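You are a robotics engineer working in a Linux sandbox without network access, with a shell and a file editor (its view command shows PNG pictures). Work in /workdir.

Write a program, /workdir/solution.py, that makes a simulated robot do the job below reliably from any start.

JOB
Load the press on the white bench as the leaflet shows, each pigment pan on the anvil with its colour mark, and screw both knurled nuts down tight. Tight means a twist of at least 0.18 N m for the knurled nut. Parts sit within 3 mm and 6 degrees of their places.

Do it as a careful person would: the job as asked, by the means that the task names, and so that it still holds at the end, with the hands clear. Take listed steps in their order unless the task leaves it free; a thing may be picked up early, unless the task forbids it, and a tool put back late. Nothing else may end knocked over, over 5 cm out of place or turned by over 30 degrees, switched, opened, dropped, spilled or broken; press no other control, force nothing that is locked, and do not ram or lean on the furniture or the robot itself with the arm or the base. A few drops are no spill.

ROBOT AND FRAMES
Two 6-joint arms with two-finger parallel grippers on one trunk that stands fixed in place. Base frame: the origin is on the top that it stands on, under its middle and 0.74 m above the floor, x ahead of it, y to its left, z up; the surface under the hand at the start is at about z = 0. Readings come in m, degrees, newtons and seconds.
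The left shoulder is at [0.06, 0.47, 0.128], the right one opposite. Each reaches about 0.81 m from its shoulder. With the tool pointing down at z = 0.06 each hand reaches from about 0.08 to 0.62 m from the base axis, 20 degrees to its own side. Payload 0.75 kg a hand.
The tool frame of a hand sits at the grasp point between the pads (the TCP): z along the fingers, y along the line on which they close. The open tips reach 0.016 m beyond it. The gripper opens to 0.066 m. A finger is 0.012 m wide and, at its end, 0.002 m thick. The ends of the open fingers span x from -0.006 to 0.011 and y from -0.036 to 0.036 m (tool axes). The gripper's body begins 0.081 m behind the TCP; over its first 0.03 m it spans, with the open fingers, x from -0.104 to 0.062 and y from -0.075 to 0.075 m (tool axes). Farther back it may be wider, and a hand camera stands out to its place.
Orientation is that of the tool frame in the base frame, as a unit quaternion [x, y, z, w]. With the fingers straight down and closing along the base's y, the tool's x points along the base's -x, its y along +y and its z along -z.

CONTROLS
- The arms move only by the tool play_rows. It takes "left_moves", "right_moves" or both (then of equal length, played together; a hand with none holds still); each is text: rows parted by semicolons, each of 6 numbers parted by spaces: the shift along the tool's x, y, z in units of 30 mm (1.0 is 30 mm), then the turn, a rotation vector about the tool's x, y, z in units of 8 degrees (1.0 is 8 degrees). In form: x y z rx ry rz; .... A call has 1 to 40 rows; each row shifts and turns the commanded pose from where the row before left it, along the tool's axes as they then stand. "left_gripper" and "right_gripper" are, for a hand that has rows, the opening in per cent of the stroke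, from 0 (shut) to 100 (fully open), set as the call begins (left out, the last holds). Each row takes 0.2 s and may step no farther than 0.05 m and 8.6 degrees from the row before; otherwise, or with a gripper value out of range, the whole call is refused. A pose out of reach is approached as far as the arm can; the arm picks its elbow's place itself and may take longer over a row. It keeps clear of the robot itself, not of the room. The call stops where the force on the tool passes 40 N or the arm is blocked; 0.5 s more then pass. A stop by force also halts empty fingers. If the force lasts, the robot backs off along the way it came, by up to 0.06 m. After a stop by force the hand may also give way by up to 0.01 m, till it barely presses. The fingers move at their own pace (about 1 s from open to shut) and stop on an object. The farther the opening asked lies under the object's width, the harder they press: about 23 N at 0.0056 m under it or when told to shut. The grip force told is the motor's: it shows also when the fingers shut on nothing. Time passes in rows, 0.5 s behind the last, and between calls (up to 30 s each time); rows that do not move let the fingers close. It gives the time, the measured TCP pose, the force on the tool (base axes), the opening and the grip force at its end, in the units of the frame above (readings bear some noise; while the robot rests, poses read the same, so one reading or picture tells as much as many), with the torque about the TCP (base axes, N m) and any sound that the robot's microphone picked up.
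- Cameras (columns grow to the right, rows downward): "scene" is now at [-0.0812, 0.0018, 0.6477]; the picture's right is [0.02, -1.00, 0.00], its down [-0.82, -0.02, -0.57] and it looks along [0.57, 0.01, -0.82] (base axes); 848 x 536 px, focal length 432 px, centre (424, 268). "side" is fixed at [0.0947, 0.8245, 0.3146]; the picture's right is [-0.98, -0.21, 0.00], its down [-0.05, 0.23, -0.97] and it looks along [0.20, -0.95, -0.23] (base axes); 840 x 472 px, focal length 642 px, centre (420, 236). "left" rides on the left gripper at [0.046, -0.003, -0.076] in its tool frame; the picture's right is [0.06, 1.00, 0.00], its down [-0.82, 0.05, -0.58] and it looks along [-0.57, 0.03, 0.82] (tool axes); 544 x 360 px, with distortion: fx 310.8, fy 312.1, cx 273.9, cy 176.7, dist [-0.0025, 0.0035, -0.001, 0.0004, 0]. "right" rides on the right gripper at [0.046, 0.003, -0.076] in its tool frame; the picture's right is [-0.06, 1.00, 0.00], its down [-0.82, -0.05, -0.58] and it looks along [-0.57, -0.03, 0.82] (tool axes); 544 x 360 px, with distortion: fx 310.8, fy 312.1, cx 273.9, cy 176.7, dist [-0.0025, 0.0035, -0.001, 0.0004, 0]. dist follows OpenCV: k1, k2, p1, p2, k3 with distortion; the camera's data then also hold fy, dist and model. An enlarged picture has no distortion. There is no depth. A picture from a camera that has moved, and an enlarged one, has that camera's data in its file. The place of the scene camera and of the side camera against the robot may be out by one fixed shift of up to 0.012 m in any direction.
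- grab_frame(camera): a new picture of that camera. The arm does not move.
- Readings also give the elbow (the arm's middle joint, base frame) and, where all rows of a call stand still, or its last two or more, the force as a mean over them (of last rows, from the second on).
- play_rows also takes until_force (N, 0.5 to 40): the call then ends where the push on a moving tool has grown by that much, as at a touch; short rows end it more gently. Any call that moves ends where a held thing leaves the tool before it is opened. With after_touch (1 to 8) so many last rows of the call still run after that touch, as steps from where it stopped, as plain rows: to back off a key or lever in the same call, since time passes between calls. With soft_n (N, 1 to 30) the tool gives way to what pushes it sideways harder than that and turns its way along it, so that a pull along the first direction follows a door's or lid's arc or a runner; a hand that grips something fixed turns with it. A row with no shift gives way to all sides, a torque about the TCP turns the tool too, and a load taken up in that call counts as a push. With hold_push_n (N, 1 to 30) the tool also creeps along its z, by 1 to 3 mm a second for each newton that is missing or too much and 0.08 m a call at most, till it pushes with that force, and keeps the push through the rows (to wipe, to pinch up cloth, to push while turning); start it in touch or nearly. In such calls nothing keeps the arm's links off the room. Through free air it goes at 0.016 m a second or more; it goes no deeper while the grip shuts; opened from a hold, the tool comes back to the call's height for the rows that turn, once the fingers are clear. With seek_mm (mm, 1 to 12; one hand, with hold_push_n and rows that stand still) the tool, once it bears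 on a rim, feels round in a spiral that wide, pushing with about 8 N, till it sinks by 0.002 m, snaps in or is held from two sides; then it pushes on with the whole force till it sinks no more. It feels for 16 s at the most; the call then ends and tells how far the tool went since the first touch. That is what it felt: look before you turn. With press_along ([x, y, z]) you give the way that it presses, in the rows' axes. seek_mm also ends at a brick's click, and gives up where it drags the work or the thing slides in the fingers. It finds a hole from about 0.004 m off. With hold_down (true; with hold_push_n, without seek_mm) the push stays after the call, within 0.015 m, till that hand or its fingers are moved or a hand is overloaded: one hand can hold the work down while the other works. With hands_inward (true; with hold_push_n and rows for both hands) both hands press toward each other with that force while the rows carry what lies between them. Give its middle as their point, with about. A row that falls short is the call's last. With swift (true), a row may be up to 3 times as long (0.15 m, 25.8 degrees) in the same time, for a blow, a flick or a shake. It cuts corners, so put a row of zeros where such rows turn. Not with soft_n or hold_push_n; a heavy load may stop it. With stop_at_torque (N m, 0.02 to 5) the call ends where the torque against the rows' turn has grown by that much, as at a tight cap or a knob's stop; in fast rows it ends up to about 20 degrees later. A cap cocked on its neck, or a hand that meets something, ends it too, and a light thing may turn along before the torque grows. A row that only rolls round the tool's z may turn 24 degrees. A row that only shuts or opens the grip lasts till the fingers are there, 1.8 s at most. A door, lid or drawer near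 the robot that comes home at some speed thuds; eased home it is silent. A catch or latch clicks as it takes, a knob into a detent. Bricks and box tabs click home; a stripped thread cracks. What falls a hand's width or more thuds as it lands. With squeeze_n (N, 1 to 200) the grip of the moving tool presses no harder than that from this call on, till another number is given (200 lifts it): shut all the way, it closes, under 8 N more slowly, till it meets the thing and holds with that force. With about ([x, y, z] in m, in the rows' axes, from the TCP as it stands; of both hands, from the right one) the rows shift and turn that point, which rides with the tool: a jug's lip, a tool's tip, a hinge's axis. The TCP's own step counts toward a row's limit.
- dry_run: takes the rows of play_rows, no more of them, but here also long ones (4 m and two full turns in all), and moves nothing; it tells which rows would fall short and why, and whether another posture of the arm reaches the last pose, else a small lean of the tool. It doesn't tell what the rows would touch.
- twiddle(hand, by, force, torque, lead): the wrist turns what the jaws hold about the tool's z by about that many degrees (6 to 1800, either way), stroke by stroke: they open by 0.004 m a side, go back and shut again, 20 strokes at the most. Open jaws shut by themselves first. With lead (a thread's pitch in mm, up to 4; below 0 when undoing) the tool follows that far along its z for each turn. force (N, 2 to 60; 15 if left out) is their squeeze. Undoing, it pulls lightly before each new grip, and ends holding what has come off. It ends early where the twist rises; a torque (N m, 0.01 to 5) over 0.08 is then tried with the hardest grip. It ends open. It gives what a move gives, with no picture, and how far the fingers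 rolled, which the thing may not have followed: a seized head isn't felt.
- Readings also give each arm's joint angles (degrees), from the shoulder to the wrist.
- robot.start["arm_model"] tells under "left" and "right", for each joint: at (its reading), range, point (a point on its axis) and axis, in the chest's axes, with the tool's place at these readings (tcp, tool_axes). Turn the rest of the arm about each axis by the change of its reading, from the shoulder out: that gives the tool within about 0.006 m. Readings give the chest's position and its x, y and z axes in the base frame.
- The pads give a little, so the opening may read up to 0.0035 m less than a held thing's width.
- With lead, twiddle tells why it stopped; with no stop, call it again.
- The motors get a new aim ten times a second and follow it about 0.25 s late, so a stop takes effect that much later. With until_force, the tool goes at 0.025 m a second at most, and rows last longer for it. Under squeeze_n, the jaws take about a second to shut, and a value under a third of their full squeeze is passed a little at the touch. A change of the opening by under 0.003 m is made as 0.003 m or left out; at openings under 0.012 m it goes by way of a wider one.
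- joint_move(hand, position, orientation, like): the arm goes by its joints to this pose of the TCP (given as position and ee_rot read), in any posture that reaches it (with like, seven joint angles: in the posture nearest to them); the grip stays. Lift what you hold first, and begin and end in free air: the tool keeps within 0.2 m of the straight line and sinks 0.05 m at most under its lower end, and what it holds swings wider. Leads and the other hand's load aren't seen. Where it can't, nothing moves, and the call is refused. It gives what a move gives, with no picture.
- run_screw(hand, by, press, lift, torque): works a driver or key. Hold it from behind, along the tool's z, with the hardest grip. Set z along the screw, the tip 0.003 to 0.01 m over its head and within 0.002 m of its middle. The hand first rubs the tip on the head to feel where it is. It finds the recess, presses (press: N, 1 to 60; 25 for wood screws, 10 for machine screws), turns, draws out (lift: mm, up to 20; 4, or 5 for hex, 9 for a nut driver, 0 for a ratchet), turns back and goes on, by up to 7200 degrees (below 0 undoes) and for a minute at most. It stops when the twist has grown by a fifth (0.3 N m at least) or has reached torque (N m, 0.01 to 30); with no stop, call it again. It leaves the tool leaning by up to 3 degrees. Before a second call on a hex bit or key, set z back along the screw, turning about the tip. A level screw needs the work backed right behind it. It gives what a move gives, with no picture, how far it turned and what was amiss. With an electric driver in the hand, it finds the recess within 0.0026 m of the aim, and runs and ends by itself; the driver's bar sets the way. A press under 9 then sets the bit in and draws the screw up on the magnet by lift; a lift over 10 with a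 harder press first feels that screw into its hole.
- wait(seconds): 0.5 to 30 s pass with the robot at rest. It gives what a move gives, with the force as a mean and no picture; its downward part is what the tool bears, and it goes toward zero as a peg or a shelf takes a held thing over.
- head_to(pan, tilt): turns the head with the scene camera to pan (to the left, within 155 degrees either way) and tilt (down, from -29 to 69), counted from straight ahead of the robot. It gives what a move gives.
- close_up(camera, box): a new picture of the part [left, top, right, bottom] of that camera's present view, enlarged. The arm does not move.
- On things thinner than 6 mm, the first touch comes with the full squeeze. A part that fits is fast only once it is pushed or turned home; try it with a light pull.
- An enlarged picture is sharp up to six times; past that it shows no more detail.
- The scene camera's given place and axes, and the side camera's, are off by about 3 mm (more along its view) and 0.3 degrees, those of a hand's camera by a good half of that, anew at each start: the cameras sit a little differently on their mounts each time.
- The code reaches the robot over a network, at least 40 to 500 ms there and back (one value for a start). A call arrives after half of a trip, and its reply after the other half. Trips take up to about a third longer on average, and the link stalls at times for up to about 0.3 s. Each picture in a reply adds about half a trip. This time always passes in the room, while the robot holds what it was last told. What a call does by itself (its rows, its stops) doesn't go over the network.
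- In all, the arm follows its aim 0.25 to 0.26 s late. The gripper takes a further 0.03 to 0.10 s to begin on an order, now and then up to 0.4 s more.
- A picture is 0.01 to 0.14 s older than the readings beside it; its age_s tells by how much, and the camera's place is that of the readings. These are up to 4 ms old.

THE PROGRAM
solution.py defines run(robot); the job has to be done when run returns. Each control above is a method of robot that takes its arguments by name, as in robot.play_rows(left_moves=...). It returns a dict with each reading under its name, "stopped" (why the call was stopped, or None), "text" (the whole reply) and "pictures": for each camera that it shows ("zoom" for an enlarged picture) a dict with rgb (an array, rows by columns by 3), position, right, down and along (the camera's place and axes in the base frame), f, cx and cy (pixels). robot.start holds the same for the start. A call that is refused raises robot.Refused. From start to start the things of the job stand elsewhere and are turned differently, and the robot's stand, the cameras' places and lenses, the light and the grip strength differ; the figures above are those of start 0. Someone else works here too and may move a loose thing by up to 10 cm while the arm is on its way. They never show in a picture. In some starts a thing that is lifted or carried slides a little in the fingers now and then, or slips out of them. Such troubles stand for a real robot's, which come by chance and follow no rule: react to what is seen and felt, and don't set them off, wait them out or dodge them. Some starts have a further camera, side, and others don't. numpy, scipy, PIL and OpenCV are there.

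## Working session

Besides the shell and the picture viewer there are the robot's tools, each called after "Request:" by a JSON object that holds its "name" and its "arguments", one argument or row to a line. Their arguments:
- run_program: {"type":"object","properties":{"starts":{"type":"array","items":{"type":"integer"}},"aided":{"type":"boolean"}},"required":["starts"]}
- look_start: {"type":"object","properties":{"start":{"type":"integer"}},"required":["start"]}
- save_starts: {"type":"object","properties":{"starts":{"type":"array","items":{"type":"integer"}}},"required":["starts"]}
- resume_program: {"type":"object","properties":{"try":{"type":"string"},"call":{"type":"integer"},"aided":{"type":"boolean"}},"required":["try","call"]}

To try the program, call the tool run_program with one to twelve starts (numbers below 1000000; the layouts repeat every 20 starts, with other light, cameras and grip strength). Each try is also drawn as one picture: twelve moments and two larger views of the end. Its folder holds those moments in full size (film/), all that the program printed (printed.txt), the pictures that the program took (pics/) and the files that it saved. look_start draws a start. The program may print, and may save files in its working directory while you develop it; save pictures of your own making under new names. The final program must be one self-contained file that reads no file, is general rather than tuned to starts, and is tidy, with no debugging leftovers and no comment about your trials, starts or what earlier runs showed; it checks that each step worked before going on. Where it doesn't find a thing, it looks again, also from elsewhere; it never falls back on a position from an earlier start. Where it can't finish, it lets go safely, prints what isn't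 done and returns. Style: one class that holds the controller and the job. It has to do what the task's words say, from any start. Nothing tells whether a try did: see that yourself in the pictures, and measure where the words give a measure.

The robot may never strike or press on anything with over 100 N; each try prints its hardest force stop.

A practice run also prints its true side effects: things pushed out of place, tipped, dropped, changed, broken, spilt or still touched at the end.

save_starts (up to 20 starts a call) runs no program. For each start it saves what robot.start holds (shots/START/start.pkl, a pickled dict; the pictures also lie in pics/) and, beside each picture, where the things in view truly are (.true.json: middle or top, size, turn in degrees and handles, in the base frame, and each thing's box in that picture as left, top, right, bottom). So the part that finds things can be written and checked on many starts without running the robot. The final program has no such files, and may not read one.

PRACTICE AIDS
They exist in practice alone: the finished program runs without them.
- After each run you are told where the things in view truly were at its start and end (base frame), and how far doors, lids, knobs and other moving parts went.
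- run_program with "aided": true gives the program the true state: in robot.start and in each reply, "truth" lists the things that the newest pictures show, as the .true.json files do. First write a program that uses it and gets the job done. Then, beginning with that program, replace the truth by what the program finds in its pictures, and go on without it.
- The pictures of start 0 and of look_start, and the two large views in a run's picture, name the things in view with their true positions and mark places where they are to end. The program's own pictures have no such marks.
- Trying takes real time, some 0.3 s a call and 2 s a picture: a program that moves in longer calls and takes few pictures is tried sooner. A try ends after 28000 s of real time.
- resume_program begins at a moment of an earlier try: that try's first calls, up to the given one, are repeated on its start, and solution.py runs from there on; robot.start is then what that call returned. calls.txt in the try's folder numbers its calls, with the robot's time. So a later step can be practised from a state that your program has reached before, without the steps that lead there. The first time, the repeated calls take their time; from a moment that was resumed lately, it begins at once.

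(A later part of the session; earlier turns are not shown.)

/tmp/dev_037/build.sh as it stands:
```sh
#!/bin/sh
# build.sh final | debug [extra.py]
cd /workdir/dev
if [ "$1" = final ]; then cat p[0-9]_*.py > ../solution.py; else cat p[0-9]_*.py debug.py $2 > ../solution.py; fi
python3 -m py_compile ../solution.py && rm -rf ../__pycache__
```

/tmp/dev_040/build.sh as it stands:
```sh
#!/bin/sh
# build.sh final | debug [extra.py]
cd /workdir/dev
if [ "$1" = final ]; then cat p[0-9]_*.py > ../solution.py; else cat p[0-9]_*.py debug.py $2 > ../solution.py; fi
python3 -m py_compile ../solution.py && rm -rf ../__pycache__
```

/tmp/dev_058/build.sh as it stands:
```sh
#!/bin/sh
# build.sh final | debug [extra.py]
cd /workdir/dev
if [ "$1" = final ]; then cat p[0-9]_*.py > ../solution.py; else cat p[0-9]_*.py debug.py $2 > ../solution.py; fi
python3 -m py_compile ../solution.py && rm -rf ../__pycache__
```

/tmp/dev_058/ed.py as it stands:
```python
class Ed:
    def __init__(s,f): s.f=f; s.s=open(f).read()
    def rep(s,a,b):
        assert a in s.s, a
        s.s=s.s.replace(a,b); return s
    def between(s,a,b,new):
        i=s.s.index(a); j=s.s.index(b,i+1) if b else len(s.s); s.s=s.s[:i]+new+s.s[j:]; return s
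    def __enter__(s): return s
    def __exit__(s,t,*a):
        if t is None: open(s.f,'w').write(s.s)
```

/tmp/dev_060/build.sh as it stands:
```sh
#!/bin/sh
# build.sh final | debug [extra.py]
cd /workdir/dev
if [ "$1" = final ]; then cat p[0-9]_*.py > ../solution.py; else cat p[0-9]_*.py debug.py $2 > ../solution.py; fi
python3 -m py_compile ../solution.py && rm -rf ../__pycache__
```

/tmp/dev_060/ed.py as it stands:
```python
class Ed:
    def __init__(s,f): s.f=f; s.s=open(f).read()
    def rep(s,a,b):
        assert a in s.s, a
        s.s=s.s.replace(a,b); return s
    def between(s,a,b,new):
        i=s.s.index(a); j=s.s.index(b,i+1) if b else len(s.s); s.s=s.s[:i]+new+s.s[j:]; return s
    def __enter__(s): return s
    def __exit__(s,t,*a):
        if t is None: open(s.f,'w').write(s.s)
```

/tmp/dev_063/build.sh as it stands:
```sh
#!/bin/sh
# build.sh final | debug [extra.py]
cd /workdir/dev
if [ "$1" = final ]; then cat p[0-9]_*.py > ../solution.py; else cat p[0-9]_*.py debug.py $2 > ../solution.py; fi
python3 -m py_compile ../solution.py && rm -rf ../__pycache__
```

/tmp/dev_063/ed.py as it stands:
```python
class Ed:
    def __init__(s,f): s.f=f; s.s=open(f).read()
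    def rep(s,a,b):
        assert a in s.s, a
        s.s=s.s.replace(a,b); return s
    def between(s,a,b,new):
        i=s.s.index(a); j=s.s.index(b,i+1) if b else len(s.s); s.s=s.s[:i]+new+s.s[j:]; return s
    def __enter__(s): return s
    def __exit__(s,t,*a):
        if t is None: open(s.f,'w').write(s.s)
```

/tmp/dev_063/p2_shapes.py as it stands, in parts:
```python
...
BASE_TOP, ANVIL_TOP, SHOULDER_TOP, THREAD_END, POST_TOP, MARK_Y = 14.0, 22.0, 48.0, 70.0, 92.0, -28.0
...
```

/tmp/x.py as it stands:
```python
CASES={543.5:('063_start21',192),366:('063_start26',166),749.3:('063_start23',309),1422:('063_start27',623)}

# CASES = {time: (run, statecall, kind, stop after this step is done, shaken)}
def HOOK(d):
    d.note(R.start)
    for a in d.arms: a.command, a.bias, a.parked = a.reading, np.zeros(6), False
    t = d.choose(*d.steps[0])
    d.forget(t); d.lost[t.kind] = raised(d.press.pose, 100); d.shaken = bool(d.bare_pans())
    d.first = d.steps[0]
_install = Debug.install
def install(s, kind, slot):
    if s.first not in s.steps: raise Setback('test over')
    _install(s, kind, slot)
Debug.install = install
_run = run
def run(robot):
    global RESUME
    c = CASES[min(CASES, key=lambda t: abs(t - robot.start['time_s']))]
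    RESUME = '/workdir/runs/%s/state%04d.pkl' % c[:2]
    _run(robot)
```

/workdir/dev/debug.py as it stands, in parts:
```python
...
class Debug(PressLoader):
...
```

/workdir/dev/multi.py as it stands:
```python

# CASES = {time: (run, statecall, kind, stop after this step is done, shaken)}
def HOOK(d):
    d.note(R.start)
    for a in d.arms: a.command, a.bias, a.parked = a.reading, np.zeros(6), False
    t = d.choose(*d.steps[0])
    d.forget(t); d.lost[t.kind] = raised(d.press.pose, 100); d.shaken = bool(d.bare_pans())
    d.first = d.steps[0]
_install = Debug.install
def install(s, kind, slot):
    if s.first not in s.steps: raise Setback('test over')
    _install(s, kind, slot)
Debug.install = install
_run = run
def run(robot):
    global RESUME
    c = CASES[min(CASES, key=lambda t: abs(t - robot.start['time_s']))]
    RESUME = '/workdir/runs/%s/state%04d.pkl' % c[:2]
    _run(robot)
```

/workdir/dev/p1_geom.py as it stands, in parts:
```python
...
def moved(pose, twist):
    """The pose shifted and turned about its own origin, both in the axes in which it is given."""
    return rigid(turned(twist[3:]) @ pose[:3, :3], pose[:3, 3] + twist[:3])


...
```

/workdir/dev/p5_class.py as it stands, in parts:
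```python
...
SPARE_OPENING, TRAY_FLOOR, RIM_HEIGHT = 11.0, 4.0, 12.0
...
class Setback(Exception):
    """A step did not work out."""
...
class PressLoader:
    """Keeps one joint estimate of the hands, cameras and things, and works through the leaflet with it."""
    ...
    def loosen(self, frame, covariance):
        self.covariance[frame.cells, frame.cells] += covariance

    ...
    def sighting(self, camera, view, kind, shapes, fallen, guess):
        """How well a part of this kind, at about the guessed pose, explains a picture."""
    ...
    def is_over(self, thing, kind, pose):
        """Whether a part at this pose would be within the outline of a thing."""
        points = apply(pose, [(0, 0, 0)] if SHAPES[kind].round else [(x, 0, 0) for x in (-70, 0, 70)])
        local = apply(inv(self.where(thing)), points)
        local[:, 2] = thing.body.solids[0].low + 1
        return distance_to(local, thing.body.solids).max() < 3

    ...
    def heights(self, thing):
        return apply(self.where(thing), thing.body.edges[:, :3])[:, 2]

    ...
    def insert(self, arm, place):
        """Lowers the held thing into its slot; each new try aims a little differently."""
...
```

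```bash
cd /workdir/dev; cat > /tmp/e3.py <<'EOF'
import sys; sys.path.insert(0, '/workdir/dev')
from ed import Ed
with Ed('/workdir/dev/p5_class.py') as e:
    e.between('''            rested = moved(thing.pose, ray''', '''            self.loosen(thing, np.outer(ray, ray) * 9''', '''            if sighting.fallen and thing.body.round:
                low = self.heights(thing).min()
                beside, upon = (moved(thing.pose, ray * (z - low) / ray[2]) for z in (TRAY_FLOOR, max(low, BASE_TOP)))
                thing.pose = upon if self.is_over(self.press, kind, beside) else beside
''')
EOF
python3 /tmp/e3.py; ls ../runs/063_start20 | grep -v "^o\|state"; grep -n "^DROP" ../runs/063_start20/*.py; grep "^103 \|^46 " ../runs/063_start22/calls.txt ../runs/063_start20/calls.txt
```

```text
calls.txt
film
film.png
log.txt
pics
printed.txt
solution.py
2140:DROP=('pan','collar','tile','plunger','plate','bar','nut'); DROP_ROWS=(8,36)
../runs/063_start22/calls.txt:46 113.2 s close_up
../runs/063_start22/calls.txt:103 231.0 s play_rows
../runs/063_start20/calls.txt:46 103.3 s play_rows
../runs/063_start20/calls.txt:103 227.4 s grab_frame
```

```bash
cd /workdir/dev; cat > first.py <<'EOF'

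_inst = Debug.install
def install(s, kind, slot):
    if ('pan', -48.0) not in s.steps: raise Setback('test over')
    PressLoader.install(s, kind, slot)
Debug.install = install
EOF
(echo "CASES={231:('063_start22',80)}"; cat multi.py) > /tmp/x.py; ./build.sh debug /tmp/x.py
```

```text
(no output)
```

Request:
{"name": "resume_program", "arguments": {
  "try": "runs/063_start22",
  "call": 103
}}

```text
start 22: the program ran to its end; ended at 501 s after 112 calls; force stops 0; side effects: none; picture: runs/066_start22/film.png
truly, at the start (base frame, m): three pan press middle [0.31, 0.037, 0.046], turned -107.0 degrees; pan of loose green pigment middle [0.222, 0.252, 0.015], turned -90.0 degrees; die collar middle [0.302, 0.395, 0.015], turned -90.0 degrees; pressing tile middle [0.382, 0.395, 0.014], turned -90.0 degrees; brass plunger middle [0.215, -0.234, 0.021], turned -90.0 degrees; pan of loose purple pigment middle [0.222, 0.396, 0.015], turned -90.0 degrees; die collar middle [0.302, 0.323, 0.015], turned -90.0 degrees; pressing tile middle [0.382, 0.323, 0.014], turned -90.0 degrees; brass plunger middle [0.215, -0.294, 0.021], turned -90.0 degrees; pan of loose orange pigment middle [0.222, 0.324, 0.015], turned -90.0 degrees; die collar middle [0.302, 0.251, 0.015], turned -90.0 degrees; pressing tile middle [0.382, 0.251, 0.014], turned -90.0 degrees; brass plunger middle [0.215, -0.354, 0.021], turned -90.0 degrees; guide plate middle [0.332, -0.294, 0.022], turned -90.0 degrees; pressure bar middle [0.4, -0.294, 0.018], turned -90.0 degrees; knurled nut middle [0.268, -0.254, 0.012], turned -90.0 degrees
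truly, at the end (base frame, m): three pan press middle [0.31, 0.037, 0.046], turned -107.0 degrees; pan of loose green pigment middle [0.324, 0.082, 0.024], turned -156.0 degrees; die collar middle [0.302, 0.395, 0.015], turned -90.0 degrees; pressing tile middle [0.382, 0.395, 0.014], turned -90.0 degrees; brass plunger middle [0.215, -0.234, 0.021], turned -90.0 degrees; pan of loose purple pigment middle [0.31, 0.036, 0.024], turned 117.0 degrees; die collar middle [0.302, 0.323, 0.015], turned -90.0 degrees; pressing tile middle [0.382, 0.323, 0.014], turned -90.0 degrees; brass plunger middle [0.215, -0.294, 0.021], turned -90.0 degrees; pan of loose orange pigment middle [0.222, 0.324, 0.015], turned -90.0 degrees; die collar middle [0.302, 0.251, 0.015], turned -90.0 degrees; pressing tile middle [0.382, 0.251, 0.014], turned -90.0 degrees; brass plunger middle [0.215, -0.354, 0.021], turned -90.0 degrees; guide plate middle [0.332, -0.294, 0.022], turned -90.0 degrees; pressure bar middle [0.4, -0.294, 0.018], turned -90.0 degrees; knurled nut middle [0.268, -0.254, 0.012], turned -90.0 degrees
Not finished (test over). Still to do: pan, collar, collar, collar, tile, tile, tile, plunger, plunger, plunger, guide plate, pressure bar, knurled nut, tightening, knurled nut, tightening, tightening
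```

```bash
cd /workdir/dev; python3 sm.py ../runs/066_start22 0 2000 'NOTE|SETBACK|STEP|SEATED|PLAN' | cut -c1-130; (echo "DROP=('pan',); DROP_ROWS=(8,36)"; cat drop.py first.py) > /tmp/x.py; ./build.sh debug /tmp/x.py
```

```text
80/0 STEP pan 0.0
94/253 NOTE adopt pan 0.65 fallen
94/253 NOTE found [('pan', [333, 29, 18], 21)]
97/267 NOTE lies pan [333. 29. 17.] tilt 21 on press [-7. 21.] False UPTURNED
97/267 PLAN pan 0.0 left cost 4.4 lean 8 rest [150. 0.] 2.7s
125/328 NOTE reopen [-48.0]
125/328 STEP pan -48.0
128/335 NOTE lies pan [324. 74. 23.] tilt 0 on press [-48. -1.] False 
131/339 SEATED pan True [0.4 -0.9 0.1] tilt 0.3
131/339 STEP pan 0.0
131/339 PLAN pan 0.0 left cost 0.6 lean -34 rest None 0.2s
145/388 SETBACK the pan had to be turned over
153/401 NOTE adopt pan 0.71 
153/401 NOTE found [('pan', [173, 26, 13], 0)]
157/417 NOTE lies pan [178. 26. 1.] tilt 0 on press [41. -126.] True 
157/417 PLAN pan 0.0 left cost 0.2 lean 0 rest None 0.1s
191/492 SEATED pan True [0.6 -0.7 -0.4] tilt 0.3
```

Request:
{"name": "run_program", "arguments": {
  "starts": [20]
}}

```text
start 20: the program ran to its end; ended at 100 s after 42 calls; force stops 0; side effects: none; picture: runs/067_start20/film.png
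truly, at the start (base frame, m): three pan press middle [0.297, -0.035, 0.046], turned 151.0 degrees; pan of loose green pigment middle [0.248, 0.177, 0.015], turned -97.0 degrees; die collar middle [0.345, 0.31, 0.015], turned -97.0 degrees; pressing tile middle [0.424, 0.3, 0.014], turned -97.0 degrees; brass plunger middle [0.27, -0.265, 0.021], turned -89.0 degrees; pan of loose purple pigment middle [0.265, 0.32, 0.015], turned -97.0 degrees; die collar middle [0.336, 0.238, 0.015], turned -97.0 degrees; pressing tile middle [0.415, 0.229, 0.014], turned -97.0 degrees; brass plunger middle [0.272, -0.325, 0.021], turned -89.0 degrees; pan of loose orange pigment middle [0.257, 0.248, 0.015], turned -97.0 degrees; die collar middle [0.327, 0.167, 0.015], turned -97.0 degrees; pressing tile middle [0.407, 0.157, 0.014], turned -97.0 degrees; brass plunger middle [0.273, -0.385, 0.021], turned -89.0 degrees; guide plate middle [0.389, -0.322, 0.022], turned -89.0 degrees; pressure bar middle [0.457, -0.321, 0.018], turned -89.0 degrees; knurled nut middle [0.324, -0.284, 0.012], turned -89.0 degrees
truly, at the end (base frame, m): three pan press middle [0.297, -0.035, 0.046], turned 151.0 degrees; pan of loose green pigment middle [0.336, -0.058, 0.024], turned -88.0 degrees; die collar middle [0.345, 0.31, 0.015], turned -97.0 degrees; pressing tile middle [0.424, 0.3, 0.014], turned -97.0 degrees; brass plunger middle [0.27, -0.265, 0.021], turned -89.0 degrees; pan of loose purple pigment middle [0.265, 0.32, 0.015], turned -97.0 degrees; die collar middle [0.336, 0.238, 0.015], turned -97.0 degrees; pressing tile middle [0.415, 0.229, 0.014], turned -97.0 degrees; brass plunger middle [0.272, -0.325, 0.021], turned -89.0 degrees; pan of loose orange pigment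 middle [0.257, 0.248, 0.015], turned -97.0 degrees; die collar middle [0.327, 0.167, 0.015], turned -97.0 degrees; pressing tile middle [0.407, 0.157, 0.014], turned -97.0 degrees; brass plunger middle [0.273, -0.385, 0.021], turned -89.0 degrees; guide plate middle [0.389, -0.322, 0.022], turned -89.0 degrees; pressure bar middle [0.457, -0.321, 0.018], turned -89.0 degrees; knurled nut middle [0.324, -0.284, 0.012], turned -89.0 degrees
Not finished (test over). Still to do: pan, pan, collar, collar, collar, tile, tile, tile, plunger, plunger, plunger, guide plate, pressure bar, knurled nut, tightening, knurled nut, tightening, tightening
```

```bash
cd /workdir/dev; python3 sm.py ../runs/067_start20 0 2000 'NOTE|SETBACK|STEP|SEATED|PLAN' | cut -c1-130; (echo "CASES={1422:('063_start27',623)}"; cat multi.py) > /tmp/x.py; ./build.sh debug /tmp/x.py
```

```text
21/34 PLAN pan -48.0 left cost 1.7 lean 16 rest None 0.2s
34/84 NOTE drop pan [326. -57. 110.] on press [-43. 0.]
41/93 SEATED pan True [1.7 1.1 -0.6] tilt 3.5
```

Request:
{"name": "resume_program", "arguments": {
  "try": "runs/063_start27",
  "call": 638
}}

```text
start 27: the program ran to its end; ended at 1762 s after 123 calls; force stops 0; side effects: none; picture: runs/068_start27/film.png
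truly, at the start (base frame, m): three pan press middle [0.337, 0.082, 0.046], turned 126.0 degrees; pan of loose green pigment middle [0.279, 0.285, 0.015], turned -88.0 degrees; die collar middle [0.353, 0.432, 0.015], turned -88.0 degrees; pressing tile middle [0.433, 0.435, 0.014], turned -88.0 degrees; brass plunger middle [0.264, -0.155, 0.021], turned -87.0 degrees; pan of loose purple pigment middle [0.273, 0.428, 0.015], turned -88.0 degrees; die collar middle [0.356, 0.36, 0.015], turned -88.0 degrees; pressing tile middle [0.436, 0.363, 0.014], turned -88.0 degrees; brass plunger middle [0.267, -0.215, 0.021], turned -87.0 degrees; pan of loose orange pigment middle [0.276, 0.357, 0.015], turned -88.0 degrees; die collar middle [0.359, 0.288, 0.015], turned -88.0 degrees; pressing tile middle [0.439, 0.291, 0.014], turned -88.0 degrees; brass plunger middle [0.271, -0.275, 0.021], turned -87.0 degrees; guide plate middle [0.384, -0.208, 0.022], turned -87.0 degrees; pressure bar middle [0.452, -0.204, 0.018], turned -87.0 degrees; knurled nut middle [0.318, -0.172, 0.012], turned -87.0 degrees
truly, at the end (base frame, m): three pan press middle [0.337, 0.082, 0.046], turned 126.0 degrees; pan of loose green pigment middle [0.366, 0.044, 0.024], turned -100.0 degrees; die collar middle [0.309, 0.12, 0.025], turned -81.0 degrees; pressing tile middle [0.309, 0.119, 0.03], turned -63.0 degrees; brass plunger middle [0.366, 0.042, 0.049], turned 173.0 degrees; pan of loose purple pigment middle [0.337, 0.082, 0.024], turned -91.0 degrees; die collar middle [0.338, 0.082, 0.025], turned -76.0 degrees; pressing tile middle [0.339, 0.081, 0.029], turned 146.0 degrees; brass plunger middle [0.338, 0.081, 0.049], turned 171.0 degrees; pan of loose orange pigment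 middle [0.309, 0.12, 0.024], turned -94.0 degrees; die collar middle [0.366, 0.043, 0.025], turned -7.0 degrees; pressing tile middle [0.366, 0.044, 0.029], turned -79.0 degrees; brass plunger middle [0.271, -0.276, 0.021], turned -87.0 degrees; guide plate middle [0.384, -0.209, 0.022], turned -86.0 degrees; pressure bar middle [0.452, -0.205, 0.018], turned -86.0 degrees; knurled nut middle [0.318, -0.173, 0.012], turned -87.0 degrees
Not finished (test over). Still to do: plunger, guide plate, pressure bar, knurled nut, tightening, knurled nut, tightening, tightening
```

```bash
cd /workdir/dev; python3 sm.py ../runs/068_start27 0 3000 'NOTE|SETBACK|STEP|SEATED|PLAN' | cut -c1-130
```

```text
623/0 STEP plunger 0.0
641/1468 NOTE adopt plunger 0.65 fallen
641/1468 NOTE found [('plunger', [355, -45, 19], 108)]
645/1483 NOTE lies plunger [356. -50. 15.] tilt 108 on press [-115. 66.] False 
645/1483 PLAN plunger 0.0 right cost 9.7 lean -124 rest [164.8 9.1] 11.0s
654/1523 SETBACK the right hand is held up
658/1532 NOTE lies plunger [356. -49. 16.] tilt 108 on press [-114. 65.] False 
658/1532 PLAN plunger 0.0 right cost 22.4 lean -124 rest [164.8 9.1] 10.6s
688/1618 NOTE lies plunger [167. 11. 17.] tilt 107 on press [44. 184.] False 
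688/1618 PLAN plunger 0.0 right cost 6.5 lean -72 rest [150. 0.] 1.3s
717/1690 PLAN plunger 0.0 left cost 0.1 lean 0 rest None 0.0s
745/1753 SEATED plunger True [-0.4 0.2 0.2] tilt 0.1
```

```bash
cd /workdir/dev
./build.sh final; cd ..; awk 'length>120' solution.py; python3 -m pyflakes solution.py 2>&1 | head; python3 - <<'EOF'
import ast,re
s=open('/workdir/solution.py').read(); t=ast.parse(s)
names=[n.name for n in ast.walk(t) if isinstance(n,(ast.FunctionDef,ast.ClassDef))]+[x.id for n in t.body if isinstance(n,ast.Assign) for tg in n.targets for x in ast.walk(tg) if isinstance(x,ast.Name)]
print([n for n in names if len(re.findall(r'\b'+n+r'\b',s))<2])
attrs=set(re.findall(r'self\.(\w+)',s)); print([a for a in attrs if len(re.findall(r'\b'+a+r'\b',s))<2])
print(len(s.splitlines()), re.findall(r'open\(|pickle|truth|print\(',s))
EOF
grep -n "#" solution.py | grep -v "# ---" | cut -c1-140; cp -r dev /tmp/dev_068; cp solution.py /tmp/final_069.py
```

```text
python3.13: No module named pyflakes
['run']
[]
2046 ['print(', 'print(']
97:# A shape has edges and round walls to be matched in pictures, and solids that hide things or can be hit.
98:# An edge sample is a row: point, tangent, outward direction, kind of contrast, weight as a part of
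99:# the outline, weight on the near side (where an upper edge only parts two faces of one colour), and
100:# the number of the loose piece that it belongs to, if any.
101:# A wall is: x of its axis, lower and upper end, radius, number of samples, kind of contrast.
197:# Over the coloured guide plate the bar's edges are told from the plate's by their paleness.
199:# On its side a part is known by its whole outline, and a plunger is told from its shadow by its colour.
300:# The finger on the side of +y in the tool frame, y counted from its pad.
325:PLAY = np.array([0.9, 0.9, 0.005, 0.12])  # of a piece in the press: along x and y, in yaw and in outline
640:LIFT = np.array([0.3, 1, 1, -2])  # how base, shoulder, elbow and wrist share in a small lift
815:# Patches of the bench, as ranges of x and y: where the things are laid out, and beside the trunk.
821:# How successive aims differ, along and across the press: on entering a slot, and on the way down the posts.
825:# What a match must have: score and visible edges at least, surprise at most.
828:TIGHT = 0.38  # N m as read, which leaves room for the wrist's friction
```

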